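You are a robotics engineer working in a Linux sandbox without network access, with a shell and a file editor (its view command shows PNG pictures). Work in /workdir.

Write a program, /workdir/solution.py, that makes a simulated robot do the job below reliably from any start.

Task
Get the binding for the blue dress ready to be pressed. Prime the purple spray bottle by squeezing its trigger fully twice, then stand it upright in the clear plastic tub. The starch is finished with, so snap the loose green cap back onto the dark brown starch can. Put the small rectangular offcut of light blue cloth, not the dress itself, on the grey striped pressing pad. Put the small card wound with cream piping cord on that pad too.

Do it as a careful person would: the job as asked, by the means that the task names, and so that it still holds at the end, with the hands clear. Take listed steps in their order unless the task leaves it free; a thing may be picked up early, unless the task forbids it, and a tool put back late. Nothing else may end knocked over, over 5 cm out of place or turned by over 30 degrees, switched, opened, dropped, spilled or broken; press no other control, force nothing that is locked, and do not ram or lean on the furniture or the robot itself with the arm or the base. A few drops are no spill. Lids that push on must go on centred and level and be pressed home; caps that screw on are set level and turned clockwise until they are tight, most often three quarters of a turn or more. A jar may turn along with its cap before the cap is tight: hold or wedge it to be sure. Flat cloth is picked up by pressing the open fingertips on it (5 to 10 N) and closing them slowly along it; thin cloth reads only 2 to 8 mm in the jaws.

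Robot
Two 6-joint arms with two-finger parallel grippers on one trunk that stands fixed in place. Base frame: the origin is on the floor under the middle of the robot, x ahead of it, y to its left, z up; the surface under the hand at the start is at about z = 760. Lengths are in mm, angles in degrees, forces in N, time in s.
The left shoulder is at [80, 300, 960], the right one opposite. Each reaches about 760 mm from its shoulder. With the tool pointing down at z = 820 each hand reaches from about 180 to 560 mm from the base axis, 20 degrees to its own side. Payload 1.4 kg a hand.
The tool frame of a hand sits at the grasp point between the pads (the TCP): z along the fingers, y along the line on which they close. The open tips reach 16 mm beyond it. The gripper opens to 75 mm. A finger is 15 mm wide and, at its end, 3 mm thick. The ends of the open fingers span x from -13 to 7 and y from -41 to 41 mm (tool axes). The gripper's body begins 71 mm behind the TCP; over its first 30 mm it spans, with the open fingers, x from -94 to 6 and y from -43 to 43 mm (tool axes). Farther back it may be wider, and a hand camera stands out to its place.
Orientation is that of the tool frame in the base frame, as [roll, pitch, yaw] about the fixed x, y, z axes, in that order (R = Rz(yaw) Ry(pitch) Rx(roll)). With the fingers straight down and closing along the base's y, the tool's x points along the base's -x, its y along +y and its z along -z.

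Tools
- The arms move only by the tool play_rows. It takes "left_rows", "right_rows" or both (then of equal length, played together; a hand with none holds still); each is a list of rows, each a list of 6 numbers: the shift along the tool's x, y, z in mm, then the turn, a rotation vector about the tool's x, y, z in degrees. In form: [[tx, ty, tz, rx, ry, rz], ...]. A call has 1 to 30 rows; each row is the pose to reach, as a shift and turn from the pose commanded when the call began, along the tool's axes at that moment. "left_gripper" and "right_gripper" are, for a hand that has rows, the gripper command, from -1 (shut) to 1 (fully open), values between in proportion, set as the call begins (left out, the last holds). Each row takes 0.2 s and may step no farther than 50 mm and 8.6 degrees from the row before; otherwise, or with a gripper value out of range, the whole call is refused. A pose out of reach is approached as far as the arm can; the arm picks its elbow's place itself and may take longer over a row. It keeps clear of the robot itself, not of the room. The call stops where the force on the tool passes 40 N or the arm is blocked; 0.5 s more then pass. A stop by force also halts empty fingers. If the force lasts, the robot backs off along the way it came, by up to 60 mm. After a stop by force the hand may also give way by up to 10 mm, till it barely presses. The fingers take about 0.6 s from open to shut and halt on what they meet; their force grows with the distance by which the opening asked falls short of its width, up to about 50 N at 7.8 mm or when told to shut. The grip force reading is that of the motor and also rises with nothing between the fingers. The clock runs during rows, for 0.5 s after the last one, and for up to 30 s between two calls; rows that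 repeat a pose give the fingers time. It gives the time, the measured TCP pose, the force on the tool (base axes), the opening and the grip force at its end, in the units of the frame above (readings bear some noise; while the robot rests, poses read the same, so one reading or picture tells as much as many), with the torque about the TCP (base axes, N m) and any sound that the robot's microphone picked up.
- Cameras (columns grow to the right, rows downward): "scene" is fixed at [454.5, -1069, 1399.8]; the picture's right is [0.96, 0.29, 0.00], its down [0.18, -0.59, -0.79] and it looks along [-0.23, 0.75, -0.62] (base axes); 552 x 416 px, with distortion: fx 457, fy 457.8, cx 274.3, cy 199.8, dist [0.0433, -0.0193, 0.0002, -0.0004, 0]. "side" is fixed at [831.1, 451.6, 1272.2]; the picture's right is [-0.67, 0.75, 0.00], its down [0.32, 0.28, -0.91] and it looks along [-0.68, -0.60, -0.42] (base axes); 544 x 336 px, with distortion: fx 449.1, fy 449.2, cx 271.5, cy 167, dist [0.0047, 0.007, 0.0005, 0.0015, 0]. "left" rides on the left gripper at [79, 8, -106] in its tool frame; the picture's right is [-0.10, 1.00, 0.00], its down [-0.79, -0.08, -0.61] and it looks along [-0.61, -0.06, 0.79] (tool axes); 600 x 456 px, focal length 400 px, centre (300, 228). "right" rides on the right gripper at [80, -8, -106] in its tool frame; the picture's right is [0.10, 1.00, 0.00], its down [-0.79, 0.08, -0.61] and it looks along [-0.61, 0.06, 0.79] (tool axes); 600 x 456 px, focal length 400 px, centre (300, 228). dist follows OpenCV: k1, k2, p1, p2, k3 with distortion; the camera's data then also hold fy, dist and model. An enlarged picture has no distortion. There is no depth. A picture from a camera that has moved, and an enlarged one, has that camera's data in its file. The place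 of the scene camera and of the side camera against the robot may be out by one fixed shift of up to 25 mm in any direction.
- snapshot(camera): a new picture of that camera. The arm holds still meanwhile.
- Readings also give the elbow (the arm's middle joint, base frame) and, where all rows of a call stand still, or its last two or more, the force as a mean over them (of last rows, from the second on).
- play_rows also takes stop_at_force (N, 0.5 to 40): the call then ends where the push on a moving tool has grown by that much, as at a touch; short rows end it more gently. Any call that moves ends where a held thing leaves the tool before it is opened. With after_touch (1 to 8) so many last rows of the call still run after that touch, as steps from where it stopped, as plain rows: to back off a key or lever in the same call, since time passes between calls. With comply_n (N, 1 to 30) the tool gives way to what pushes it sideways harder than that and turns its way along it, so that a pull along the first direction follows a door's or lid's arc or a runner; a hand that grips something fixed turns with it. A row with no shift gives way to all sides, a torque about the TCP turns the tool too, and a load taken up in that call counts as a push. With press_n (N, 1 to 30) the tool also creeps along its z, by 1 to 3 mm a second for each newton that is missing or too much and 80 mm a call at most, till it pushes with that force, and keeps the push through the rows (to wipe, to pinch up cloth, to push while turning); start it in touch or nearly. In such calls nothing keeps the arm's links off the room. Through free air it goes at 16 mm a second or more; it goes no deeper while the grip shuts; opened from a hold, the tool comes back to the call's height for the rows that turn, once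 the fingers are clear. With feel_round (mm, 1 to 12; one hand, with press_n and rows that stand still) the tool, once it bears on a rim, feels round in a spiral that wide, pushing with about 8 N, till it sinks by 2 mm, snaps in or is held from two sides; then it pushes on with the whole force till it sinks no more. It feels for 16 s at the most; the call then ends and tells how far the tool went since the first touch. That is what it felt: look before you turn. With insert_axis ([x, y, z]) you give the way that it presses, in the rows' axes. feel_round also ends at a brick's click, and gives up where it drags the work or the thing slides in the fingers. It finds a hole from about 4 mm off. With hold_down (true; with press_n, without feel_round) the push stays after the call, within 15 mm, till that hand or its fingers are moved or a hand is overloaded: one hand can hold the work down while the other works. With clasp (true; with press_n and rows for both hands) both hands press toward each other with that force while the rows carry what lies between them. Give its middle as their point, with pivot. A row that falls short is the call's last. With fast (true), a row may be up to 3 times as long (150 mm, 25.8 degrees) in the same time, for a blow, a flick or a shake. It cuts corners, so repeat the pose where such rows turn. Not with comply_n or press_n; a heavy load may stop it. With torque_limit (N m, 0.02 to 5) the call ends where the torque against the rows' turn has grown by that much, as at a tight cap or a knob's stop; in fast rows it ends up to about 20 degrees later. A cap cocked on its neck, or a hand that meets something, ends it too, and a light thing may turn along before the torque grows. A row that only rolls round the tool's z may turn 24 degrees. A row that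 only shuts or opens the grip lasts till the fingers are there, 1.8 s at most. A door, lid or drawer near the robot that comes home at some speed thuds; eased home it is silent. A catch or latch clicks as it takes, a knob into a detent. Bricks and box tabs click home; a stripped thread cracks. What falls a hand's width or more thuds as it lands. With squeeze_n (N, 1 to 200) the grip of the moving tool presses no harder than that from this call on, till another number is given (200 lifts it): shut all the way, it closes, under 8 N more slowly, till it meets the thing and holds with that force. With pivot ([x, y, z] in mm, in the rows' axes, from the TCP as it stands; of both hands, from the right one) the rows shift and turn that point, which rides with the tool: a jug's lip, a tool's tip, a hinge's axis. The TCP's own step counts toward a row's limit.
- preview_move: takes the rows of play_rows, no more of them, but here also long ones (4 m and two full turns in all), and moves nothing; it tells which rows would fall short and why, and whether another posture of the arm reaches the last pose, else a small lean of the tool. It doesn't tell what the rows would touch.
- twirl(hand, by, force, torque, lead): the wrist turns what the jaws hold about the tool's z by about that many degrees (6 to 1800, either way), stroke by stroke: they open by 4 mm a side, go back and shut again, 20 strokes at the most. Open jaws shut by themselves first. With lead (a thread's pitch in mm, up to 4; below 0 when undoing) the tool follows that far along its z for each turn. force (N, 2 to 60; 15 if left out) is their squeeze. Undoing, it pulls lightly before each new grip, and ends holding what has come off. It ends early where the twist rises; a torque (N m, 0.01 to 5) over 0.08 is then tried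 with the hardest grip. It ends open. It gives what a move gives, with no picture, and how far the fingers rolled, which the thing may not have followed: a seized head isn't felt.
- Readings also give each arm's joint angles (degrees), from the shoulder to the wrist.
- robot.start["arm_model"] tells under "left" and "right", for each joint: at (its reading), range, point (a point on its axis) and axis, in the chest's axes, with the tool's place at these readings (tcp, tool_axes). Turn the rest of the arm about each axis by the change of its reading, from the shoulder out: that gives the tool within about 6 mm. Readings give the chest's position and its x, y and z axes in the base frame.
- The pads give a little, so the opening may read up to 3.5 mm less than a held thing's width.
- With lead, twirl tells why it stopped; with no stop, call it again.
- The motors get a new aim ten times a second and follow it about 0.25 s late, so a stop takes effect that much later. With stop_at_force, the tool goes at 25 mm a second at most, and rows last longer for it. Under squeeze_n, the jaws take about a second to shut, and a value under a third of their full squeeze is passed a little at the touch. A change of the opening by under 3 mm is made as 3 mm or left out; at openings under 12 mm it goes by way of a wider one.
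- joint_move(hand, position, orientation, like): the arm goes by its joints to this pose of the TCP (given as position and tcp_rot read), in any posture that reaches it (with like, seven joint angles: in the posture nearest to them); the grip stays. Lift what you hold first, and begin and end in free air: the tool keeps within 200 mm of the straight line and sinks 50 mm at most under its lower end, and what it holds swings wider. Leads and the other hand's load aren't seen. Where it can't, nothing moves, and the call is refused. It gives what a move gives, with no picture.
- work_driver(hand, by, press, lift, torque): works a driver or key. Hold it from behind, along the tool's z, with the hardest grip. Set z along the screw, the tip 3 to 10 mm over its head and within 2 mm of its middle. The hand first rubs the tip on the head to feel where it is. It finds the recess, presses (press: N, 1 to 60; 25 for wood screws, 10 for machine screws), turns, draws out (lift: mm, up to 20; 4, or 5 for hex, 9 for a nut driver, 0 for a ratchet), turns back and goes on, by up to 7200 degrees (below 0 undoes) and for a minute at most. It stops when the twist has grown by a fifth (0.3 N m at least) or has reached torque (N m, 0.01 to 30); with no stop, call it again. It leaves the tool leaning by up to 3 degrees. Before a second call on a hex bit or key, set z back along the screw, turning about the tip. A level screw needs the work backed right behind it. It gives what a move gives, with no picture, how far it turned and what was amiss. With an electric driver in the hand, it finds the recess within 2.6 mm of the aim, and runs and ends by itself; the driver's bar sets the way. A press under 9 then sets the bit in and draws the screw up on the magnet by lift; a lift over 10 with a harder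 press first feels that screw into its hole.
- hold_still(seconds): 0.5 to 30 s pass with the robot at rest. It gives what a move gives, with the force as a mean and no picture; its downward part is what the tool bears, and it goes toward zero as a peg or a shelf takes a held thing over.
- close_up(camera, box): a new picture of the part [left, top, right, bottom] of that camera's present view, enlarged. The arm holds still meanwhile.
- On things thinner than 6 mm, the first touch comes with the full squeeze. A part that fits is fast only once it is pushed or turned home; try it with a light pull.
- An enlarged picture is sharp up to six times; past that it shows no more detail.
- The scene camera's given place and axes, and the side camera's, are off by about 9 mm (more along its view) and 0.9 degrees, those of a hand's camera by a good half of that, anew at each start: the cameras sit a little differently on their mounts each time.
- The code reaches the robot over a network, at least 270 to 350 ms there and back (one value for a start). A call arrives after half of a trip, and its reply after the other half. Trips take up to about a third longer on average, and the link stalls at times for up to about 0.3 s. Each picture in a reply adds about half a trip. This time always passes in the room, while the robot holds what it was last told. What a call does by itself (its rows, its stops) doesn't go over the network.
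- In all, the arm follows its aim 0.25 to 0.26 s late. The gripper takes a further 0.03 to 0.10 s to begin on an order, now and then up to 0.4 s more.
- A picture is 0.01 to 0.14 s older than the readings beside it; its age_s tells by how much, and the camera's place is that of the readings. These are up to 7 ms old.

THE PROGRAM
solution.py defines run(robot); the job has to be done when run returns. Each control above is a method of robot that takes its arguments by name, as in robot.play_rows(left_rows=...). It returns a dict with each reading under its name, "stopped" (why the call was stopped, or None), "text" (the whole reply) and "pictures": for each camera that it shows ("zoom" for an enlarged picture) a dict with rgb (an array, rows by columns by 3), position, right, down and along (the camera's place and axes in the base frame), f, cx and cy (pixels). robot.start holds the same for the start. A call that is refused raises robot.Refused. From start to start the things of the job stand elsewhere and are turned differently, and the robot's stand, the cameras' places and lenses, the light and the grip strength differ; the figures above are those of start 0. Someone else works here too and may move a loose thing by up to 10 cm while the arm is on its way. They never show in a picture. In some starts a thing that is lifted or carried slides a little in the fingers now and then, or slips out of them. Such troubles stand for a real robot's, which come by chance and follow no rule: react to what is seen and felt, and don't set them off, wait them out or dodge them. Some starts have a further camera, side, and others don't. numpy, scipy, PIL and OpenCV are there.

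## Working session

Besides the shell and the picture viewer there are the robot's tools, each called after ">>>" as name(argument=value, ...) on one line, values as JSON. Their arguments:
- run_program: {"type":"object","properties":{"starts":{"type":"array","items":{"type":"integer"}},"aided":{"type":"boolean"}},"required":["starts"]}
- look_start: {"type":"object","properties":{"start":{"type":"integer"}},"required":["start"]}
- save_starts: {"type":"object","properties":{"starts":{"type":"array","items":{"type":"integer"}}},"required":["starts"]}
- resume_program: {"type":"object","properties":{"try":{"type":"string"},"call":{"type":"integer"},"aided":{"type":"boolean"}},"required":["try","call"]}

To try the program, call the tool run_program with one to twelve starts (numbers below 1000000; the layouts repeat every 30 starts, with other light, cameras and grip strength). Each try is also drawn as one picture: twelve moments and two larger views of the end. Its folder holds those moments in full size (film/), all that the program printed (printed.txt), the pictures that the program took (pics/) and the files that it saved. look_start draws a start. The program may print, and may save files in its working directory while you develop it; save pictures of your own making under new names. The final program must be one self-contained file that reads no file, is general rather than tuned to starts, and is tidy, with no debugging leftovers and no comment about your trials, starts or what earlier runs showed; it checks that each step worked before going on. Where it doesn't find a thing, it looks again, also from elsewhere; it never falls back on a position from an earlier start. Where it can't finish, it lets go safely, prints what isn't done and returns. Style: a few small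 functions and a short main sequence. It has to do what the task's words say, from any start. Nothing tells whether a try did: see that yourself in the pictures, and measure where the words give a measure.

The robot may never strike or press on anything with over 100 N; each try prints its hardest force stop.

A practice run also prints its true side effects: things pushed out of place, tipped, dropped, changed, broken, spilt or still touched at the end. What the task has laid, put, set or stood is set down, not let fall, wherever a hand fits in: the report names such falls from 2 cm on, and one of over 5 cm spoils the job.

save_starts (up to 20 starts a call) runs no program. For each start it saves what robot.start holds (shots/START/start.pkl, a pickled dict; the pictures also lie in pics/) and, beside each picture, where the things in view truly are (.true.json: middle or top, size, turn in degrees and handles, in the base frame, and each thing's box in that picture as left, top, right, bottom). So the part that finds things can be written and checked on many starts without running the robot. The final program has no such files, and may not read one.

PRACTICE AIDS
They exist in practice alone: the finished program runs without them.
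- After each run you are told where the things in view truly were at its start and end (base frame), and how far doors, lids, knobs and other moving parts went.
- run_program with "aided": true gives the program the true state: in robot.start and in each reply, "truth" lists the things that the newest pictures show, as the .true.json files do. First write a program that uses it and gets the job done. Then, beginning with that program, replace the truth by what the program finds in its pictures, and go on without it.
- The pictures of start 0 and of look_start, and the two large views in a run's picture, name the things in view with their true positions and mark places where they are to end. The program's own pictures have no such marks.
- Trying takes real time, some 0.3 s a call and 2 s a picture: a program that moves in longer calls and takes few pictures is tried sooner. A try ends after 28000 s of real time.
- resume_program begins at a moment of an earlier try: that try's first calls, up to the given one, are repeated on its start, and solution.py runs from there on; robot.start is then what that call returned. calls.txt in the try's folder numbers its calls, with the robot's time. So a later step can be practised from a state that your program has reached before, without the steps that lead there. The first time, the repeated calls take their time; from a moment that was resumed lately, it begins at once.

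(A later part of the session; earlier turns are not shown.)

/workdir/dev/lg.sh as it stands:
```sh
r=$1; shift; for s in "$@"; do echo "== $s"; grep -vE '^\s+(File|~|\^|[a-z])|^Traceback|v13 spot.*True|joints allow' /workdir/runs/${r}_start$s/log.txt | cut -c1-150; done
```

>>> run_program(starts=[61,62,63,64,65,66,67,69,70,72,78,87])

```text
start 61: the program ran to its end; ended at 796 s after 370 calls; force stops 0; side effects: starch can was pushed out of place; picture: runs/015_start61/film.png
truly, at the start (base frame, mm): small spray bottle middle [435.0, 185.0, 861.0], turned -178.0 degrees; small spray bottle trigger middle [465.0, 186.0, 918.0], turned to -0.0 degrees (shut 0.0, open 20.0); notions tub top [410.0, 280.0, 764.0], turned -4.0 degrees; starch can middle [337.0, 21.0, 823.0], turned 2.0 degrees; blue offcut middle [605.0, -54.0, 761.0], its own corners [[518.0, -114.0, 761.0], [685.0, -109.0, 767.0], [691.0, -4.0, 760.0], [524.0, -7.0, 760.0]], 100% lying open; pressing pad top [483.0, -260.0, 781.0], turned 0.0 degrees; card of piping cord middle [441.0, 55.0, 775.0], turned 168.0 degrees; spray button middle [337.0, 21.0, 891.0], slid to -0.0 (shut 0.0, open 2.0); marker pen middle [350.0, 600.0, 769.0], turned -90.0 degrees; starch can cap middle [340.0, 140.0, 777.0], turned -90.0 degrees; notions tub middle [410.0, 280.0, 785.0], turned 0.0 degrees; pressing pad middle [483.0, -260.0, 772.0], turned 0.0 degrees; purple clip jaw middle [350.0, 798.0, 772.0], turned to -0.0 degrees (shut 0.0, open 32.0)
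truly, at the end (base frame, mm): small spray bottle middle [423.0, 277.0, 865.0], turned 179.0 degrees; small spray bottle trigger middle [453.0, 276.0, 921.0], turned to -0.0 degrees (shut 0.0, open 20.0); starch can middle [460.0, -16.0, 823.0], turned -13.0 degrees; blue offcut middle [530.0, -251.0, 785.0], its own corners [[474.0, -330.0, 783.0], [522.0, -192.0, 780.0], [623.0, -220.0, 783.0], [465.0, -229.0, 781.0]], 64% lying open; pressing pad top [483.0, -260.0, 781.0], turned 0.0 degrees; card of piping cord middle [517.0, 32.0, 775.0], turned 153.0 degrees; notions tub middle [410.0, 280.0, 785.0], turned 0.0 degrees; pressing pad middle [483.0, -260.0, 772.0], turned 0.0 degrees; spray button middle [460.0, -16.0, 891.0], slid to -0.0 (shut 0.0, open 2.0); starch can cap middle [460.0, -16.0, 884.0], turned -153.0 degrees; marker pen middle [350.0, 600.0, 769.0], turned -90.0 degrees
truly, parts that move: small spray bottle trigger turns from 0 (shut) to 20 (open) degrees: -0 at the start, -0 to 20 on the way, -0 at the end; spray button slides from 0 (shut) to 2 (open) mm: -0 at the start, -0 to -0 on the way, -0 at the end; purple clip jaw turns from 0 (shut) to 32 (open) degrees: -0 at the start, -0 to -0 on the way, -0 at the end; top desk pedestal drawer slides from 0 (shut) to 455 (open) mm: 0 at the start, 0 to 0 on the way, 0 at the end; reverse lever slides from 0 (shut) to 12 (open) mm: -0 at the start, -0 to -0 on the way, -0 at the end; start button slides from 0 (shut) to 2 (open) mm: -0 at the start, -0 to -0 on the way, -0 at the end; bobbin cover slides from 0 (shut) to 38 (open) mm: 0 at the start, 0 to 0 on the way, 0 at the end; presser foot lever turns from 0 (shut) to 20 (open) degrees: 14 at the start, 14 to 14 on the way, 14 at the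 end
Trouble: there is no clear way for the cap.
Trouble: there is no clear way for the cap.
Trouble: the can was not found.
Trouble: the can was not found.
Trouble: no hand can move the card from where it is.
Trouble: the arm does not reach that far.
Trouble: the arm does not reach that far.
Trouble: the arm does not reach that far.
Trouble: the arm does not reach that far.
Not done: capping the starch can; putting the card of cord on the pad.

start 62: the program ran to its end; ended at 410 s after 196 calls; force stops 0; side effects: none; picture: runs/015_start62/film.png
truly, at the start (base frame, mm): small spray bottle middle [512.0, 42.0, 861.0], turned -124.0 degrees; small spray bottle trigger middle [529.0, 66.0, 918.0], turned to -0.0 degrees (shut 0.0, open 20.0); notions tub top [460.0, 230.0, 764.0], turned -4.0 degrees; starch can middle [398.0, 1.0, 823.0], turned 113.0 degrees; blue offcut middle [655.0, -104.0, 761.0], its own corners [[568.0, -164.0, 761.0], [735.0, -159.0, 767.0], [741.0, -54.0, 760.0], [574.0, -57.0, 760.0]], 100% lying open; pressing pad top [533.0, -310.0, 781.0], turned 0.0 degrees; card of piping cord middle [447.0, -89.0, 775.0], turned -95.0 degrees; spray button middle [398.0, 1.0, 891.0], slid to -0.0 (shut 0.0, open 2.0); starch can cap middle [390.0, 90.0, 777.0], turned -90.0 degrees; notions tub middle [460.0, 230.0, 785.0], turned 0.0 degrees; pressing pad middle [533.0, -310.0, 772.0], turned 0.0 degrees
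truly, at the end (base frame, mm): small spray bottle middle [469.0, 227.0, 865.0], turned 180.0 degrees; small spray bottle trigger middle [499.0, 227.0, 921.0], turned to -0.0 degrees (shut 0.0, open 20.0); notions tub top [460.0, 230.0, 763.0], turned -4.0 degrees; starch can middle [398.0, 2.0, 823.0], turned 113.0 degrees; blue offcut middle [588.0, -318.0, 787.0], its own corners [[523.0, -378.0, 783.0], [637.0, -259.0, 781.0], [607.0, -232.0, 780.0], [539.0, -332.0, 800.0]], 60% lying open; pressing pad top [532.0, -310.0, 781.0], turned 0.0 degrees; card of piping cord middle [461.0, -273.0, 795.0], turned -96.0 degrees; notions tub middle [460.0, 230.0, 785.0], turned 0.0 degrees; spray button middle [398.0, 2.0, 891.0], slid to -0.0 (shut 0.0, open 2.0); starch can cap middle [398.0, 2.0, 884.0], turned -75.0 degrees; pressing pad middle [532.0, -311.0, 772.0], turned 0.0 degrees
truly, parts that move: small spray bottle trigger turns from 0 (shut) to 20 (open) degrees: -0 at the start, -0 to 20 on the way, -0 at the end; spray button slides from 0 (shut) to 2 (open) mm: -0 at the start, -0 to -0 on the way, -0 at the end; bobbin cover slides from 0 (shut) to 38 (open) mm: 0 at the start, 0 to 0 on the way, 0 at the end
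All done.

start 63: the program ran to its end; ended at 506 s after 245 calls; force stops 0; side effects: none; picture: runs/015_start63/film.png
truly, at the start (base frame, mm): small spray bottle middle [395.0, 80.0, 861.0], turned -165.0 degrees; small spray bottle trigger middle [424.0, 88.0, 918.0], turned to -0.0 degrees (shut 0.0, open 20.0); notions tub top [360.0, 230.0, 764.0], turned -4.0 degrees; starch can middle [264.0, -100.0, 823.0], turned -30.0 degrees; blue offcut middle [555.0, -104.0, 761.0], its own corners [[468.0, -164.0, 761.0], [635.0, -159.0, 767.0], [641.0, -54.0, 760.0], [474.0, -57.0, 760.0]], 100% lying open; pressing pad top [433.0, -310.0, 781.0], turned 0.0 degrees; card of piping cord middle [424.0, -101.0, 775.0], turned -110.0 degrees; spray button middle [264.0, -100.0, 891.0], slid to -0.0 (shut 0.0, open 2.0); marker pen middle [300.0, 550.0, 769.0], turned -90.0 degrees; pressing pad middle [433.0, -310.0, 772.0], turned 0.0 degrees; notions tub middle [360.0, 230.0, 785.0], turned 0.0 degrees; starch can cap middle [290.0, 90.0, 777.0], turned -90.0 degrees; purple clip jaw middle [300.0, 748.0, 772.0], turned to -0.0 degrees (shut 0.0, open 32.0); fabric clip middle [300.0, 747.0, 764.0], turned -90.0 degrees; sewing pin middle [510.0, 715.0, 761.0], turned 78.0 degrees
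truly, at the end (base frame, mm): small spray bottle middle [371.0, 228.0, 865.0], turned 179.0 degrees; small spray bottle trigger middle [401.0, 227.0, 921.0], turned to -0.0 degrees (shut 0.0, open 20.0); starch can middle [263.0, -99.0, 823.0], turned -30.0 degrees; blue offcut middle [473.0, -306.0, 785.0], its own corners [[407.0, -382.0, 795.0], [435.0, -246.0, 780.0], [541.0, -242.0, 781.0], [431.0, -289.0, 781.0]], 68% lying open; pressing pad top [433.0, -310.0, 781.0], turned 0.0 degrees; card of piping cord middle [361.0, -274.0, 795.0], turned -111.0 degrees; spray button middle [263.0, -99.0, 891.0], slid to -0.0 (shut 0.0, open 2.0); starch can cap middle [263.0, -99.0, 884.0], turned -76.0 degrees; notions tub middle [360.0, 230.0, 785.0], turned 0.0 degrees; pressing pad middle [433.0, -310.0, 772.0], turned 0.0 degrees; marker pen middle [300.0, 550.0, 769.0], turned -90.0 degrees
truly, parts that move: small spray bottle trigger turns from 0 (shut) to 20 (open) degrees: -0 at the start, -0 to 20 on the way, -0 at the end; spray button slides from 0 (shut) to 2 (open) mm: -0 at the start, -0 to -0 on the way, -0 at the end; purple clip jaw turns from 0 (shut) to 32 (open) degrees: -0 at the start, -0 to -0 on the way, -0 at the end; reverse lever slides from 0 (shut) to 12 (open) mm: -0 at the start, -0 to -0 on the way, -0 at the end; presser foot lever turns from 0 (shut) to 20 (open) degrees: 15.2 at the start, 15.2 to 15.2 on the way, 15.2 at the end; bobbin cover slides from 0 (shut) to 38 (open) mm: 0 at the start, 0 to 0 on the way, 0 at the end; needle slides from 0 (shut) to 29 (open) mm: 1.8 at the start, 1.8 to 1.8 on the way, 1.8 at the end
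Trouble: the can was not found.
All done.

start 64: the program ran to its end; ended at 822 s after 459 calls; force stops 0; side effects: none; picture: runs/015_start64/film.png
truly, at the start (base frame, mm): small spray bottle middle [427.0, 38.0, 861.0], turned -36.0 degrees; small spray bottle trigger middle [402.0, 56.0, 918.0], turned to -0.0 degrees (shut 0.0, open 20.0); notions tub top [360.0, 230.0, 764.0], turned -4.0 degrees; starch can middle [262.0, -78.0, 823.0], turned -158.0 degrees; blue offcut middle [555.0, -104.0, 761.0], its own corners [[468.0, -164.0, 761.0], [635.0, -159.0, 767.0], [641.0, -54.0, 760.0], [474.0, -57.0, 760.0]], 100% lying open; pressing pad top [433.0, -310.0, 781.0], turned 0.0 degrees; card of piping cord middle [428.0, -68.0, 775.0], turned 110.0 degrees; spray button middle [262.0, -78.0, 891.0], slid to -0.0 (shut 0.0, open 2.0); starch can cap middle [290.0, 90.0, 777.0], turned -90.0 degrees; notions tub middle [360.0, 230.0, 785.0], turned 0.0 degrees; pressing pad middle [433.0, -310.0, 772.0], turned 0.0 degrees
truly, at the end (base frame, mm): small spray bottle middle [352.0, 226.0, 865.0], turned -1.0 degrees; small spray bottle trigger middle [322.0, 227.0, 921.0], turned to -0.0 degrees (shut 0.0, open 20.0); notions tub top [360.0, 230.0, 763.0], turned -4.0 degrees; starch can middle [262.0, -79.0, 823.0], turned -157.0 degrees; blue offcut middle [488.0, -324.0, 788.0], its own corners [[410.0, -371.0, 794.0], [520.0, -266.0, 781.0], [509.0, -262.0, 781.0], [443.0, -308.0, 782.0]], 44% lying open; pressing pad top [433.0, -310.0, 781.0], turned 0.0 degrees; card of piping cord middle [361.0, -272.0, 795.0], turned 110.0 degrees; starch can cap middle [262.0, -79.0, 884.0], turned -85.0 degrees; notions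 tub middle [360.0, 230.0, 785.0], turned 0.0 degrees; pressing pad middle [433.0, -310.0, 772.0], turned 0.0 degrees; marker pen middle [300.0, 550.0, 769.0], turned -90.0 degrees
truly, parts that move: small spray bottle trigger turns from 0 (shut) to 20 (open) degrees: -0 at the start, -0 to 20 on the way, -0 at the end; spray button slides from 0 (shut) to 2 (open) mm: -0 at the start, -0 to -0 on the way, -0 at the end; bobbin cover slides from 0 (shut) to 38 (open) mm: 0 at the start, 0 to 0 on the way, 0 at the end
Trouble: the cap did not snap on.
Trouble: the cap did not snap on.
Trouble: the cap did not snap on.
All done.

start 65: the program ran to its end; ended at 604 s after 285 calls; force stops 0; side effects: none; picture: runs/015_start65/film.png
truly, at the start (base frame, mm): small spray bottle middle [496.0, 36.0, 861.0], turned -109.0 degrees; small spray bottle trigger middle [506.0, 64.0, 918.0], turned to -0.0 degrees (shut 0.0, open 20.0); notions tub top [410.0, 180.0, 764.0], turned -4.0 degrees; starch can middle [333.0, -41.0, 823.0], turned 111.0 degrees; blue offcut middle [605.0, -154.0, 761.0], its own corners [[518.0, -214.0, 761.0], [685.0, -209.0, 767.0], [691.0, -104.0, 760.0], [524.0, -107.0, 760.0]], 100% lying open; pressing pad top [483.0, -360.0, 781.0], turned 0.0 degrees; card of piping cord middle [482.0, -161.0, 775.0], turned -10.0 degrees; spray button middle [333.0, -41.0, 891.0], slid to -0.0 (shut 0.0, open 2.0); marker pen middle [350.0, 500.0, 769.0], turned -90.0 degrees; starch can cap middle [340.0, 40.0, 777.0], turned -90.0 degrees; purple clip jaw middle [350.0, 698.0, 772.0], turned to -0.0 degrees (shut 0.0, open 32.0); fabric clip middle [350.0, 697.0, 764.0], turned -90.0 degrees; notions tub middle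 [410.0, 180.0, 785.0], turned 0.0 degrees; pressing pad middle [483.0, -360.0, 772.0], turned 0.0 degrees
truly, at the end (base frame, mm): small spray bottle middle [425.0, 175.0, 865.0], turned -180.0 degrees; small spray bottle trigger middle [455.0, 175.0, 921.0], turned to -0.0 degrees (shut 0.0, open 20.0); notions tub top [410.0, 180.0, 763.0], turned -4.0 degrees; starch can middle [329.0, -44.0, 823.0], turned 111.0 degrees; blue offcut middle [543.0, -369.0, 788.0], its own corners [[474.0, -437.0, 795.0], [553.0, -303.0, 780.0], [637.0, -347.0, 794.0], [477.0, -353.0, 781.0]], 58% lying open; pressing pad top [483.0, -360.0, 781.0], turned 0.0 degrees; card of piping cord middle [415.0, -324.0, 795.0], turned -10.0 degrees; spray button middle [329.0, -44.0, 891.0], slid to -0.0 (shut 0.0, open 2.0); starch can cap middle [329.0, -44.0, 884.0], turned -74.0 degrees; notions tub middle [410.0, 180.0, 785.0], turned 0.0 degrees; marker pen middle [350.0, 500.0, 769.0], turned -90.0 degrees; pressing pad middle [483.0, -360.0, 772.0], turned 0.0 degrees
truly, parts that move: small spray bottle trigger turns from 0 (shut) to 20 (open) degrees: -0 at the start, -0 to 20 on the way, -0 at the end; spray button slides from 0 (shut) to 2 (open) mm: -0 at the start, -0 to -0 on the way, -0 at the end; purple clip jaw turns from 0 (shut) to 32 (open) degrees: -0 at the start, -0 to -0 on the way, -0 at the end; bobbin cover slides from 0 (shut) to 38 (open) mm: 0 at the start, 0 to 0 on the way, 0 at the end
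Trouble: the can was not found.
All done.

start 66: the program ran to its end; ended at 418 s after 198 calls; force stops 0; side effects: none; picture: runs/015_start66/film.png
truly, at the start (base frame, mm): small spray bottle middle [509.0, -27.0, 861.0], turned 178.0 degrees; small spray bottle trigger middle [539.0, -28.0, 918.0], turned to -0.0 degrees (shut 0.0, open 20.0); notions tub top [460.0, 180.0, 764.0], turned -4.0 degrees; starch can middle [365.0, -46.0, 823.0], turned -129.0 degrees; blue offcut middle [655.0, -154.0, 761.0], its own corners [[568.0, -214.0, 761.0], [735.0, -209.0, 767.0], [741.0, -104.0, 760.0], [574.0, -107.0, 760.0]], 100% lying open; pressing pad top [533.0, -360.0, 781.0], turned 0.0 degrees; card of piping cord middle [494.0, -134.0, 775.0], turned 104.0 degrees; spray button middle [365.0, -46.0, 891.0], slid to -0.0 (shut 0.0, open 2.0); starch can cap middle [390.0, 40.0, 777.0], turned -90.0 degrees; notions tub middle [460.0, 180.0, 785.0], turned 0.0 degrees; pressing pad middle [533.0, -360.0, 772.0], turned 0.0 degrees
truly, at the end (base frame, mm): small spray bottle middle [464.0, 184.0, 865.0], turned -150.0 degrees; small spray bottle trigger middle [490.0, 199.0, 921.0], turned to -0.0 degrees (shut 0.0, open 20.0); notions tub top [460.0, 180.0, 763.0], turned -4.0 degrees; starch can middle [365.0, -46.0, 823.0], turned -129.0 degrees; blue offcut middle [588.0, -368.0, 788.0], its own corners [[519.0, -419.0, 812.0], [588.0, -294.0, 780.0], [676.0, -342.0, 783.0], [551.0, -350.0, 781.0]], 56% lying open; pressing pad top [533.0, -360.0, 781.0], turned 0.0 degrees; card of piping cord middle [460.0, -321.0, 795.0], turned 104.0 degrees; spray button middle [365.0, -46.0, 891.0], slid to -0.0 (shut 0.0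, open 2.0); starch can cap middle [365.0, -46.0, 884.0], turned -119.0 degrees; notions tub middle [460.0, 180.0, 785.0], turned 0.0 degrees; marker pen middle [400.0, 500.0, 769.0], turned -90.0 degrees; pressing pad middle [533.0, -360.0, 772.0], turned 0.0 degrees
truly, parts that move: small spray bottle trigger turns from 0 (shut) to 20 (open) degrees: -0 at the start, -0 to 20 on the way, -0 at the end; spray button slides from 0 (shut) to 2 (open) mm: -0 at the start, -0 to -0 on the way, -0 at the end; bobbin cover slides from 0 (shut) to 38 (open) mm: 0 at the start, 0 to 0 on the way, 0 at the end; start button slides from 0 (shut) to 2 (open) mm: -0 at the start, -0 to -0 on the way, -0 at the end; stitch length dial turns from 0 (shut) to 180 (open) degrees: 0 at the start, 0 to 0 on the way, 0 at the end
All done.

start 67: the program ran to its end; ended at 719 s after 348 calls; force stops 0; side effects: notions tub was pushed out of place; picture: runs/015_start67/film.png
truly, at the start (base frame, mm): small spray bottle middle [459.0, 131.0, 861.0], turned -170.0 degrees; small spray bottle trigger middle [489.0, 136.0, 918.0], turned to -0.0 degrees (shut 0.0, open 20.0); notions tub top [410.0, 230.0, 764.0], turned -4.0 degrees; starch can middle [379.0, 8.0, 823.0], turned 128.0 degrees; blue offcut middle [605.0, -104.0, 761.0], its own corners [[518.0, -163.0, 761.0], [685.0, -159.0, 767.0], [691.0, -54.0, 760.0], [524.0, -57.0, 760.0]], 100% lying open; pressing pad top [483.0, -310.0, 781.0], turned 0.0 degrees; card of piping cord middle [423.0, -109.0, 775.0], turned -6.0 degrees; spray button middle [379.0, 8.0, 891.0], slid to -0.0 (shut 0.0, open 2.0); marker pen middle [350.0, 550.0, 769.0], turned -90.0 degrees; starch can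 cap middle [340.0, 90.0, 777.0], turned -90.0 degrees; notions tub middle [410.0, 230.0, 785.0], turned 0.0 degrees; purple clip jaw middle [350.0, 748.0, 772.0], turned to -0.0 degrees (shut 0.0, open 32.0); fabric clip middle [350.0, 748.0, 764.0], turned -90.0 degrees; pressing pad middle [483.0, -310.0, 772.0], turned 0.0 degrees
truly, at the end (base frame, mm): small spray bottle middle [419.0, 306.0, 865.0], turned 172.0 degrees; small spray bottle trigger middle [449.0, 302.0, 921.0], turned to -0.0 degrees (shut 0.0, open 20.0); notions tub top [419.0, 302.0, 763.0], turned -10.0 degrees; starch can middle [378.0, 12.0, 823.0], turned 128.0 degrees; blue offcut middle [530.0, -312.0, 787.0], its own corners [[470.0, -381.0, 797.0], [564.0, -255.0, 780.0], [540.0, -229.0, 780.0], [499.0, -308.0, 782.0]], 50% lying open; pressing pad top [483.0, -310.0, 781.0], turned 0.0 degrees; card of piping cord middle [411.0, -272.0, 795.0], turned -6.0 degrees; notions tub middle [419.0, 302.0, 785.0], turned -6.0 degrees; starch can cap middle [378.0, 12.0, 884.0], turned -92.0 degrees; marker pen middle [350.0, 550.0, 769.0], turned -90.0 degrees; pressing pad middle [483.0, -310.0, 772.0], turned 0.0 degrees
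truly, parts that move: small spray bottle trigger turns from 0 (shut) to 20 (open) degrees: -0 at the start, -0 to 20 on the way, -0 at the end; spray button slides from 0 (shut) to 2 (open) mm: -0 at the start, -0 to -0 on the way, -0 at the end; purple clip jaw turns from 0 (shut) to 32 (open) degrees: -0 at the start, -0 to -0 on the way, -0 at the end; start button slides from 0 (shut) to 2 (open) mm: -0 at the start, -0 to -0 on the way, -0 at the end; bobbin cover slides from 0 (shut) to 38 (open) mm: 0 at the start, 0 to 0 on the way, 0 at the end; reverse lever slides from 0 (shut) to 12 (open) mm: -0 at the start, -0 to -0 on the way, -0 at the end; presser foot lever turns from 0 (shut) to 20 (open) degrees: 14 at the start, 14 to 14 on the way, 14 at the end; top desk pedestal drawer slides from 0 (shut) to 455 (open) mm: 0 at the start, 0 to 0 on the way, 0 at the end
Trouble: the can was not found.
Trouble: the can was not found.
Trouble: no hand can move the cap from where it is.
Trouble: the can was not found.
Not done: capping the starch can.

start 69: the program ran to its end; ended at 404 s after 186 calls; force stops 0; side effects: none; picture: runs/015_start69/film.png
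truly, at the start (base frame, mm): small spray bottle middle [512.0, 62.0, 861.0], turned 142.0 degrees; small spray bottle trigger middle [536.0, 44.0, 918.0], turned to -0.0 degrees (shut 0.0, open 20.0); notions tub top [460.0, 280.0, 764.0], turned -4.0 degrees; starch can middle [383.0, 58.0, 823.0], turned -88.0 degrees; blue offcut middle [655.0, -54.0, 761.0], its own corners [[568.0, -114.0, 761.0], [735.0, -109.0, 767.0], [741.0, -4.0, 760.0], [574.0, -7.0, 760.0]], 100% lying open; pressing pad top [533.0, -260.0, 781.0], turned 0.0 degrees; card of piping cord middle [450.0, -50.0, 775.0], turned 11.0 degrees; spray button middle [383.0, 58.0, 891.0], slid to -0.0 (shut 0.0, open 2.0); starch can cap middle [390.0, 140.0, 777.0], turned -90.0 degrees; notions tub middle [460.0, 280.0, 785.0], turned 0.0 degrees; pressing pad middle [533.0, -260.0, 772.0], turned 0.0 degrees
truly, at the end (base frame, mm): small spray bottle middle [472.0, 275.0, 865.0], turned 180.0 degrees; small spray bottle trigger middle [502.0, 274.0, 921.0], turned to -0.0 degrees (shut 0.0, open 20.0); notions tub top [460.0, 280.0, 763.0], turned -4.0 degrees; starch can middle [383.0, 57.0, 823.0], turned -88.0 degrees; blue offcut middle [589.0, -267.0, 786.0], its own corners [[531.0, -306.0, 783.0], [626.0, -213.0, 781.0], [614.0, -184.0, 780.0], [540.0, -264.0, 782.0]], 63% lying open; pressing pad top [533.0, -260.0, 781.0], turned 0.0 degrees; card of piping cord middle [459.0, -225.0, 795.0], turned 11.0 degrees; spray button middle [383.0, 57.0, 891.0], slid to -0.0 (shut 0.0, open 2.0); starch can cap middle [383.0, 57.0, 884.0], turned -90.0 degrees; notions tub middle [460.0, 280.0, 785.0], turned 0.0 degrees; pressing pad middle [533.0, -260.0, 772.0], turned 0.0 degrees
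truly, parts that move: small spray bottle trigger turns from 0 (shut) to 20 (open) degrees: -0 at the start, -0 to 20 on the way, -0 at the end; spray button slides from 0 (shut) to 2 (open) mm: -0 at the start, -0 to -0 on the way, -0 at the end; bobbin cover slides from 0 (shut) to 38 (open) mm: 0 at the start, 0 to 0 on the way, 0 at the end; start button slides from 0 (shut) to 2 (open) mm: -0 at the start, -0 to -0 on the way, -0 at the end; stitch length dial turns from 0 (shut) to 180 (open) degrees: 0 at the start, 0 to 0 on the way, 0 at the end
All done.

start 70: the program ran to its end; ended at 401 s after 191 calls; force stops 0; side effects: none; picture: runs/015_start70/film.png
truly, at the start (base frame, mm): small spray bottle middle [439.0, 103.0, 861.0], turned 163.0 degrees; small spray bottle trigger middle [468.0, 95.0, 918.0], turned to -0.0 degrees (shut 0.0, open 20.0); notions tub top [410.0, 230.0, 764.0], turned -4.0 degrees; starch can middle [409.0, 16.0, 823.0], turned -53.0 degrees; blue offcut middle [605.0, -104.0, 761.0], its own corners [[518.0, -164.0, 761.0], [685.0, -159.0, 767.0], [691.0, -54.0, 760.0], [524.0, -57.0, 760.0]], 100% lying open; pressing pad top [483.0, -310.0, 781.0], turned 0.0 degrees; card of piping cord middle [495.0, -19.0, 775.0], turned 102.0 degrees; spray button middle [409.0, 16.0, 891.0], slid to -0.0 (shut 0.0, open 2.0); starch can cap middle [340.0, 90.0, 777.0], turned -90.0 degrees; notions tub middle [410.0, 230.0, 785.0], turned 0.0 degrees; pressing pad middle [483.0, -310.0, 772.0], turned 0.0 degrees
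truly, at the end (base frame, mm): small spray bottle middle [420.0, 228.0, 865.0], turned -179.0 degrees; small spray bottle trigger middle [450.0, 228.0, 921.0], turned to -0.0 degrees (shut 0.0, open 20.0); notions tub top [410.0, 230.0, 763.0], turned -4.0 degrees; starch can middle [409.0, 16.0, 823.0], turned -53.0 degrees; blue offcut middle [534.0, -314.0, 787.0], its own corners [[457.0, -379.0, 795.0], [534.0, -238.0, 780.0], [603.0, -275.0, 801.0], [488.0, -296.0, 781.0]], 59% lying open; pressing pad top [483.0, -310.0, 781.0], turned 0.0 degrees; card of piping cord middle [414.0, -273.0, 795.0], turned 101.0 degrees; notions tub middle [410.0, 230.0, 785.0], turned 0.0 degrees; spray button middle [409.0, 16.0, 891.0], slid to -0.0 (shut 0.0, open 2.0); starch can cap middle [409.0, 16.0, 884.0], turned -74.0 degrees; pressing pad middle [483.0, -310.0, 772.0], turned 0.0 degrees; marker pen middle [350.0, 550.0, 769.0], turned -90.0 degrees
truly, parts that move: small spray bottle trigger turns from 0 (shut) to 20 (open) degrees: -0 at the start, -0 to 20 on the way, -0 at the end; spray button slides from 0 (shut) to 2 (open) mm: -0 at the start, -0 to -0 on the way, -0 at the end; bobbin cover slides from 0 (shut) to 38 (open) mm: 0 at the start, 0 to 0 on the way, 0 at the end; start button slides from 0 (shut) to 2 (open) mm: -0 at the start, -0 to -0 on the way, -0 at the end
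All done.

start 72: the program ran to its end; ended at 393 s after 184 calls; force stops 0; side effects: none; picture: runs/015_start72/film.png
truly, at the start (base frame, mm): small spray bottle middle [468.0, 119.0, 861.0], turned -22.0 degrees; small spray bottle trigger middle [441.0, 130.0, 918.0], turned to -0.0 degrees (shut 0.0, open 20.0); notions tub top [410.0, 230.0, 764.0], turned -4.0 degrees; starch can middle [367.0, -119.0, 823.0], turned 11.0 degrees; blue offcut middle [605.0, -104.0, 761.0], its own corners [[518.0, -164.0, 761.0], [685.0, -159.0, 767.0], [691.0, -54.0, 760.0], [524.0, -57.0, 760.0]], 100% lying open; pressing pad top [483.0, -310.0, 781.0], turned 0.0 degrees; card of piping cord middle [473.0, -36.0, 775.0], turned 14.0 degrees; spray button middle [367.0, -119.0, 891.0], slid to -0.0 (shut 0.0, open 2.0); marker pen middle [350.0, 550.0, 769.0], turned -90.0 degrees; starch can cap middle [340.0, 90.0, 777.0], turned -90.0 degrees; pressing pad middle [483.0, -310.0, 772.0], turned 0.0 degrees; notions tub middle [410.0, 230.0, 785.0], turned 0.0 degrees; purple clip jaw middle [350.0, 748.0, 772.0], turned to -0.0 degrees (shut 0.0, open 32.0); fabric clip middle [350.0, 747.0, 764.0], turned -90.0 degrees
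truly, at the end (base frame, mm): small spray bottle middle [402.0, 227.0, 865.0], turned 0.0 degrees; small spray bottle trigger middle [372.0, 227.0, 921.0], turned to -0.0 degrees (shut 0.0, open 20.0); notions tub top [410.0, 230.0, 763.0], turned -4.0 degrees; starch can middle [369.0, -119.0, 823.0], turned 10.0 degrees; blue offcut middle [536.0, -308.0, 787.0], its own corners [[466.0, -378.0, 794.0], [584.0, -267.0, 781.0], [585.0, -238.0, 787.0], [465.0, -295.0, 781.0]], 56% lying open; pressing pad top [483.0, -310.0, 781.0], turned 0.0 degrees; card of piping cord middle [406.0, -274.0, 795.0], turned 13.0 degrees; spray button middle [369.0, -119.0, 891.0], slid to -0.0 (shut 0.0, open 2.0); starch can cap middle [369.0, -119.0, 884.0], turned -90.0 degrees; notions tub middle [410.0, 230.0, 785.0], turned 0.0 degrees; pressing pad middle [483.0, -310.0, 772.0], turned 0.0 degrees
truly, parts that move: small spray bottle trigger turns from 0 (shut) to 20 (open) degrees: -0 at the start, -0 to 20 on the way, -0 at the end; spray button slides from 0 (shut) to 2 (open) mm: -0 at the start, -0 to -0 on the way, -0 at the end; purple clip jaw turns from 0 (shut) to 32 (open) degrees: -0 at the start, -0 to -0 on the way, -0 at the end; bobbin cover slides from 0 (shut) to 38 (open) mm: 0 at the start, 0 to 0 on the way, 0 at the end; start button slides from 0 (shut) to 2 (open) mm: -0 at the start, -0 to -0 on the way, -0 at the end; presser foot lever turns from 0 (shut) to 20 (open) degrees: 15.3 at the start, 15.3 to 15.3 on the way, 15.3 at the end; reverse lever slides from 0 (shut) to 12 (open) mm: -0 at the start, -0 to -0 on the way, -0 at the end; stitch length dial turns from 0 (shut) to 180 (open) degrees: 0 at the start, 0 to 0 on the way, 0 at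 the end
All done.

start 78: the program ran to its end; ended at 898 s after 524 calls; force stops 0; side effects: none; picture: runs/015_start78/film.png
truly, at the start (base frame, mm): small spray bottle middle [533.0, 96.0, 861.0], turned 50.0 degrees; small spray bottle trigger middle [514.0, 73.0, 918.0], turned to -0.0 degrees (shut 0.0, open 20.0); notions tub top [460.0, 230.0, 764.0], turned -4.0 degrees; starch can middle [374.0, -1.0, 823.0], turned -66.0 degrees; blue offcut middle [655.0, -104.0, 761.0], its own corners [[568.0, -164.0, 761.0], [735.0, -159.0, 767.0], [741.0, -54.0, 760.0], [574.0, -57.0, 760.0]], 100% lying open; pressing pad top [533.0, -310.0, 781.0], turned 0.0 degrees; card of piping cord middle [492.0, -108.0, 775.0], turned 20.0 degrees; spray button middle [374.0, -1.0, 891.0], slid to -0.0 (shut 0.0, open 2.0); starch can cap middle [390.0, 90.0, 777.0], turned -90.0 degrees; notions tub middle [460.0, 230.0, 785.0], turned 0.0 degrees; pressing pad middle [533.0, -310.0, 772.0], turned 0.0 degrees
truly, at the end (base frame, mm): small spray bottle middle [450.0, 227.0, 865.0], turned -1.0 degrees; small spray bottle trigger middle [420.0, 227.0, 921.0], turned to -0.0 degrees (shut 0.0, open 20.0); notions tub top [460.0, 230.0, 763.0], turned -4.0 degrees; starch can middle [390.0, 11.0, 823.0], turned -66.0 degrees; blue offcut middle [590.0, -310.0, 787.0], its own corners [[525.0, -388.0, 789.0], [574.0, -236.0, 780.0], [676.0, -260.0, 785.0], [536.0, -310.0, 782.0]], 62% lying open; pressing pad top [533.0, -310.0, 781.0], turned 0.0 degrees; card of piping cord middle [455.0, -274.0, 795.0], turned 20.0 degrees; starch can cap middle [382.0, 2.0, 882.0], turned -135.0 degrees; notions tub middle [460.0, 230.0,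 785.0], turned 0.0 degrees; marker pen middle [400.0, 550.0, 769.0], turned -90.0 degrees; pressing pad middle [533.0, -310.0, 772.0], turned 0.0 degrees
truly, parts that move: small spray bottle trigger turns from 0 (shut) to 20 (open) degrees: -0 at the start, -0 to 20 on the way, -0 at the end; spray button slides from 0 (shut) to 2 (open) mm: -0 at the start, -0 to -0 on the way, -0 at the end; top desk pedestal drawer slides from 0 (shut) to 455 (open) mm: 0 at the start, 0 to 0 on the way, 0 at the end; bobbin cover slides from 0 (shut) to 38 (open) mm: 0 at the start, 0 to 0 on the way, 0 at the end; start button slides from 0 (shut) to 2 (open) mm: -0 at the start, -0 to -0 on the way, -0 at the end; middle desk pedestal drawer slides from 0 (shut) to 455 (open) mm: 0 at the start, 0 to 0 on the way, 0 at the end; stitch length dial turns from 0 (shut) to 180 (open) degrees: 0 at the start, 0 to 0 on the way, 0 at the end
Trouble: the cap did not snap on.
Trouble: the cap did not snap on.
Trouble: the cap did not snap on.
Trouble: the cap did not snap on.
Not done: capping the starch can.

start 87: the program ran to its end; ended at 651 s after 302 calls; force stops 0; side effects: none; picture: runs/015_start87/film.png
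truly, at the start (base frame, mm): small spray bottle middle [511.0, 36.0, 861.0], turned -5.0 degrees; small spray bottle trigger middle [481.0, 38.0, 918.0], turned to -0.0 degrees (shut 0.0, open 20.0); notions tub top [460.0, 230.0, 764.0], turned -4.0 degrees; starch can middle [394.0, -53.0, 823.0], turned -91.0 degrees; blue offcut middle [655.0, -104.0, 761.0], its own corners [[568.0, -164.0, 761.0], [735.0, -159.0, 767.0], [741.0, -54.0, 760.0], [574.0, -57.0, 760.0]], 100% lying open; pressing pad top [533.0, -310.0, 781.0], turned 0.0 degrees; card of piping cord middle [486.0, -34.0, 775.0], turned 180.0 degrees; spray button middle [394.0, -53.0, 891.0], slid to -0.0 (shut 0.0, open 2.0); starch can cap middle [390.0, 90.0, 777.0], turned -90.0 degrees; notions tub middle [460.0, 230.0, 785.0], turned 0.0 degrees; pressing pad middle [533.0, -310.0, 772.0], turned 0.0 degrees
truly, at the end (base frame, mm): small spray bottle middle [450.0, 225.0, 865.0], turned -1.0 degrees; small spray bottle trigger middle [420.0, 226.0, 921.0], turned to -0.0 degrees (shut 0.0, open 20.0); notions tub top [460.0, 230.0, 763.0], turned -4.0 degrees; starch can middle [390.0, -55.0, 823.0], turned -90.0 degrees; blue offcut middle [590.0, -307.0, 787.0], its own corners [[520.0, -375.0, 784.0], [601.0, -238.0, 780.0], [678.0, -275.0, 796.0], [533.0, -290.0, 781.0]], 56% lying open; pressing pad top [533.0, -310.0, 781.0], turned 0.0 degrees; card of piping cord middle [459.0, -274.0, 795.0], turned -177.0 degrees; spray button middle [390.0, -55.0, 891.0], slid to -0.0 (shut 0.0, open 2.0); starch can cap middle [390.0, -55.0, 884.0], turned -120.0 degrees; notions tub middle [460.0, 230.0, 785.0], turned 0.0 degrees; marker pen middle [400.0, 550.0, 769.0], turned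 -90.0 degrees; pressing pad middle [533.0, -310.0, 772.0], turned 0.0 degrees
truly, parts that move: small spray bottle trigger turns from 0 (shut) to 20 (open) degrees: -0 at the start, -0 to 20 on the way, -0 at the end; spray button slides from 0 (shut) to 2 (open) mm: -0 at the start, -0 to -0 on the way, -0 at the end; top desk pedestal drawer slides from 0 (shut) to 455 (open) mm: 0 at the start, 0 to 0 on the way, 0 at the end; reverse lever slides from 0 (shut) to 12 (open) mm: -0 at the start, -0 to -0 on the way, -0 at the end; start button slides from 0 (shut) to 2 (open) mm: -0 at the start, -0 to -0 on the way, -0 at the end; bobbin cover slides from 0 (shut) to 38 (open) mm: 0 at the start, 0 to 0 on the way, 0 at the end; presser foot lever turns from 0 (shut) to 20 (open) degrees: 14 at the start, 14 to 14 on the way, 14 at the end; stitch pattern dial turns from 0 (shut) to 90 (open) degrees: 0 at the start, 0 to 0 on the way, 0 at the end
Trouble: there is no clear way for the cap.
Trouble: the can was not found.
All done.
```

```bash
cd /workdir/dev; bash lg.sh 015 61 | grep -vE 'spot can [0-9]+ False| grip|hold' | cut -c1-120 | head -80;  bash lg.sh 015 67 | awk '1;/## stow/{exit}'
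```

```text
== 61
96 v14 glance left bottle True [429.2 186.9 760.2] y-178 l0.3 (220, 250)
100 v15 glance left bottle True [429.7 186.3 760.2] y-178 l0.1 (248, 292)
106    heard: click
107 v16 glance left bottle True [436.7 186.8 760.2] y-177 l0.1 (247, 287)
111    heard: click
112 v17 glance left bottle True [438.7 187.4 759.9] y-175 l0.2 (245, 284)
129 v19 spot bottle 2 True [440.4 187.1 760. ] y-174 l0.0
129 ## prime_bottle True
136 v21 spot tub 2 True [414.4 280.8 760. ] y-180 l0.0
136 plan bottle left tilt 30 [-19.  11.  11. -49. -12. -22.] [414.4 280.8 764. ] y-180 l0.0
144 v22 glance left bottle True [436.3 186.7 760.1] y-174 l0.1 (124, 166)
149 v23 glance left bottle True [436.4 187.9 758.9] y-174 l0.3 (156, 247)
157 v25 glance left tub False [414.4 280.8 760. ] y-180 l0.0 (0, 0)
165 v27 spot tub 2 True [413.6 277.9 760. ] y179 l0.0
198 v29 spot bottle 2 True [419.3 278.1 764. ] y180 l0.0
198 v29 spot tub 2 True [415.1 281.6 760. ] y-180 l0.0
198 ## stow_bottle True
198 plan cap left tilt 15 [-30.  25.  32. -63. -12. -58.] [343.   22.3 866. ] y-45 l0.0
208 v30 glance left cap True [343.3 140.4 759. ] y0 l0.0 (74, 74)
213 v31 glance left cap True [343.3 141.2 758. ] y-0 l0.0 (86, 100)
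224 v33 glance left can True [341.2  22.9 760.1] y0 l0.1 (20, 53)
227 v34 glance left can True [341.   23.3 760.3] y-0 l0.1 (26, 63)
229 v35 glance left can True [342.2  22.9 759. ] y-0 l0.2 (79, 181)
232 v36 glance left can True [341.1  23.1 759.3] y0 l0.3 (110, 203)
235 v37 glance left can True [341.   23.3 758.8] y0 l0.4 (189, 301)
240   press 3 [-0.3  1.1  0.9] [-2.1  1.6  2.1] 43.9
241   press 6 [-1.   0.7  0.6] [ 1.7 -0.7  7.9] 43.9
243   press 10 [-1.1  0.8  0.2] [-2.7  2.6  8.6] 43.9
244    heard: snap
244   press 14 [-1.4  1.  -0. ] [-0.8  1.1 13.8] 43.9
262 v39 spot cap 2 True [343.4  21.8 867.5] y-45 l0.0
262 v39 spot can 2 True [358.9  22.7 760. ] y0 l0.0
269 v41 spot cap 2 True [343.2  21.5 867.5] y-45 l0.0
269 v41 spot can 2 True [358.3  22.8 760. ] y0 l0.0
269 plan cap left tilt 15 [-45.  26.   1. -37.  -9. -43.] [358.3  22.8 866. ] y-60 l0.0
275 v42 glance left cap True [342.2  21.5 865.7] y-45 l0.1 (74, 74)
280 v43 glance left cap True [341.3  22.  865.9] y-45 l0.0 (55, 90)
287 v45 glance left can False [365.2  24.3 760.2] y0 l0.0 (9, 87)
295 v47 spot can 2 True [436.7  24.6 760. ] y0 l0.0
299 TROUBLE in carry there is no clear way for the cap
328 v50 spot cap 2 True [343.8  22.8 868.3] y-45 l0.0
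328 v50 spot can 2 True [359.1  23.3 760. ] y0 l0.0
328 plan cap left tilt 15 [-45.  26.   1. -37.  -9. -43.] [359.1  23.3 866. ] y-60 l0.0
335 v51 glance left cap True [342.6  22.9 866.3] y-45 l0.1 (74, 74)
340 v52 glance left cap True [341.9  22.9 866.1] y-45 l0.0 (60, 94)
349 v54 glance left can False [360.6  25.2 759.9] y0 l0.0 (14, 82)
357 v56 spot can 2 True [428.9  23.3 760. ] y0 l0.0
361 TROUBLE in carry there is no clear way for the cap
388 v59 spot cap 2 True [341.7  25.7 866.4] y-45 l0.0
388 v59 spot can 2 True [356.2  27.1 760. ] y0 l0.0
388 plan cap left tilt 15 [-45.  25.   3. -38.  -9. -43.] [356.2  27.1 866. ] y-60 l0.0
395 v60 glance left cap True [340.4  26.  865.5] y-45 l0.1 (74, 74)
400 v61 glance left cap True [339.4  26.1 865.2] y-45 l0.1 (65, 96)
408 v63 glance left can False [361.7  30.8 760.2] y0 l0.1 (13, 90)
453 TROUBLE in locate the can was not found
489 v75 spot cap 2 True [340.   24.8 867.3] y-45 l0.0
489 v75 spot can 2 True [355.4  26.  760. ] y0 l0.0
489 plan cap left tilt 15 [-45.  25.   3. -38.  -9. -43.] [355.4  26.  866. ] y-60 l0.0
496 v76 glance left cap True [339.6  25.1 865.9] y-45 l0.1 (74, 74)
500 v77 glance left cap True [338.6  25.5 865.8] y-45 l0.0 (53, 86)
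512 v79 glance left can False [358.1  28.2 760.1] y0 l0.0 (14, 86)
520 v81 spot can 2 True [427.7  25.1 760. ] y0 l0.0
526 v83 glance left can False [432.   32.1 760.1] y0 l0.0 (17, 78)
581 TROUBLE in locate the can was not found
585 TROUBLE in carry there is no clear way for the cap
585 TROUBLE in carry there is no clear way for the cap
585 TROUBLE in carry there is no clear way for the cap
585 TROUBLE in carry there is no clear way for the cap
585 TROUBLE in carry there is no clear way for the cap
593 ## cap_can False
593 pinch right [589.1 -57.3 776.7] y-155 l145.0 [ 525.  -270.7  797.7] y-155 l145.0 [ 24.3  60.  -25.2 -67.7  -0.4  -0.
605 offcut in place 871 0.9487179487179487
610   press 8  [-4.5 -1.8  7.6] 40.0
643 v96 spot offcut 2 True [ 531.7 -246.4  781. ] 10256
643 v96 spot pad 2 True [ 489.8 -258.7  760. ] y0 l0.0
643 ## lay_offcut True
643 TROUBLE in plan_move no hand can move the card from where it is
643 TROUBLE in plan_move no hand can move the card from where it is
643 TROUBLE in plan_move no hand can move the card from where it is
== 67
94 v14 glance left bottle True [447.6 132.1 759.4] y-169 l0.3 (212, 259)
99 v15 glance left bottle True [447.1 130.5 758.7] y-170 l0.3 (241, 285)
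105    heard: click
105   grip 52.2 28.5
106 v16 glance left bottle True [452.  131.1 759. ] y-168 l0.2 (250, 293)
111    heard: click
111   grip 52.0 27.8
112 v17 glance left bottle True [453.6 132.2 759. ] y-167 l0.4 (237, 294)
130 v19 spot bottle 2 True [453.6 131.  760. ] y-166 l0.0
130 ## prime_bottle True
137 v21 spot tub 2 True [406.4 229.5 760. ] y1 l0.0
137 plan bottle left tilt 30 [-28.  20.  -1. -45. -19. -35.] [406.4 229.5 764. ] y-179 l0.0
145 v22 glance left bottle True [450.8 131.  760. ] y-166 l0.1 (131, 180)
149 v23 glance left bottle True [451.7 132.1 758.9] y-166 l0.0 (179, 236)
156   grip 23.9 35.2
160 v24 hold bottle 23.5 [ 96.2  -0.2 167.9] [403.7 229.5 814.8] y-179 l0.3 (61, 156)
160 v25 glance left tub False [406.4 229.5 760. ] y1 l0.0 (0, 0)
168 v27 spot tub 2 True [413.7 300.8 760. ] y-5 l0.0
175 v28 hold bottle 23.5 [ 96.6  -0.4 168.7] [414.2 299.7 824.8] y175 l0.0 (65, 159)
175 v29 glance left tub False [413.7 300.8 760. ] y-5 l0.0 (0, 0)
183 v31 spot tub 2 True [413.3 300.6 760. ] y-6 l0.0
197 v31 hold bottle 23.7 [ 96.6  -0.4 168.7] [451.3 300.4 778.8] y173 l5.4 
215 v33 spot bottle 2 False 
225 v35 spot bottle 4 True [404.3 306.4 764. ] y173 l0.0
225 v35 spot tub 4 True [414.1 302.5 760. ] y-5 l0.0
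225 ## stow_bottle True
```

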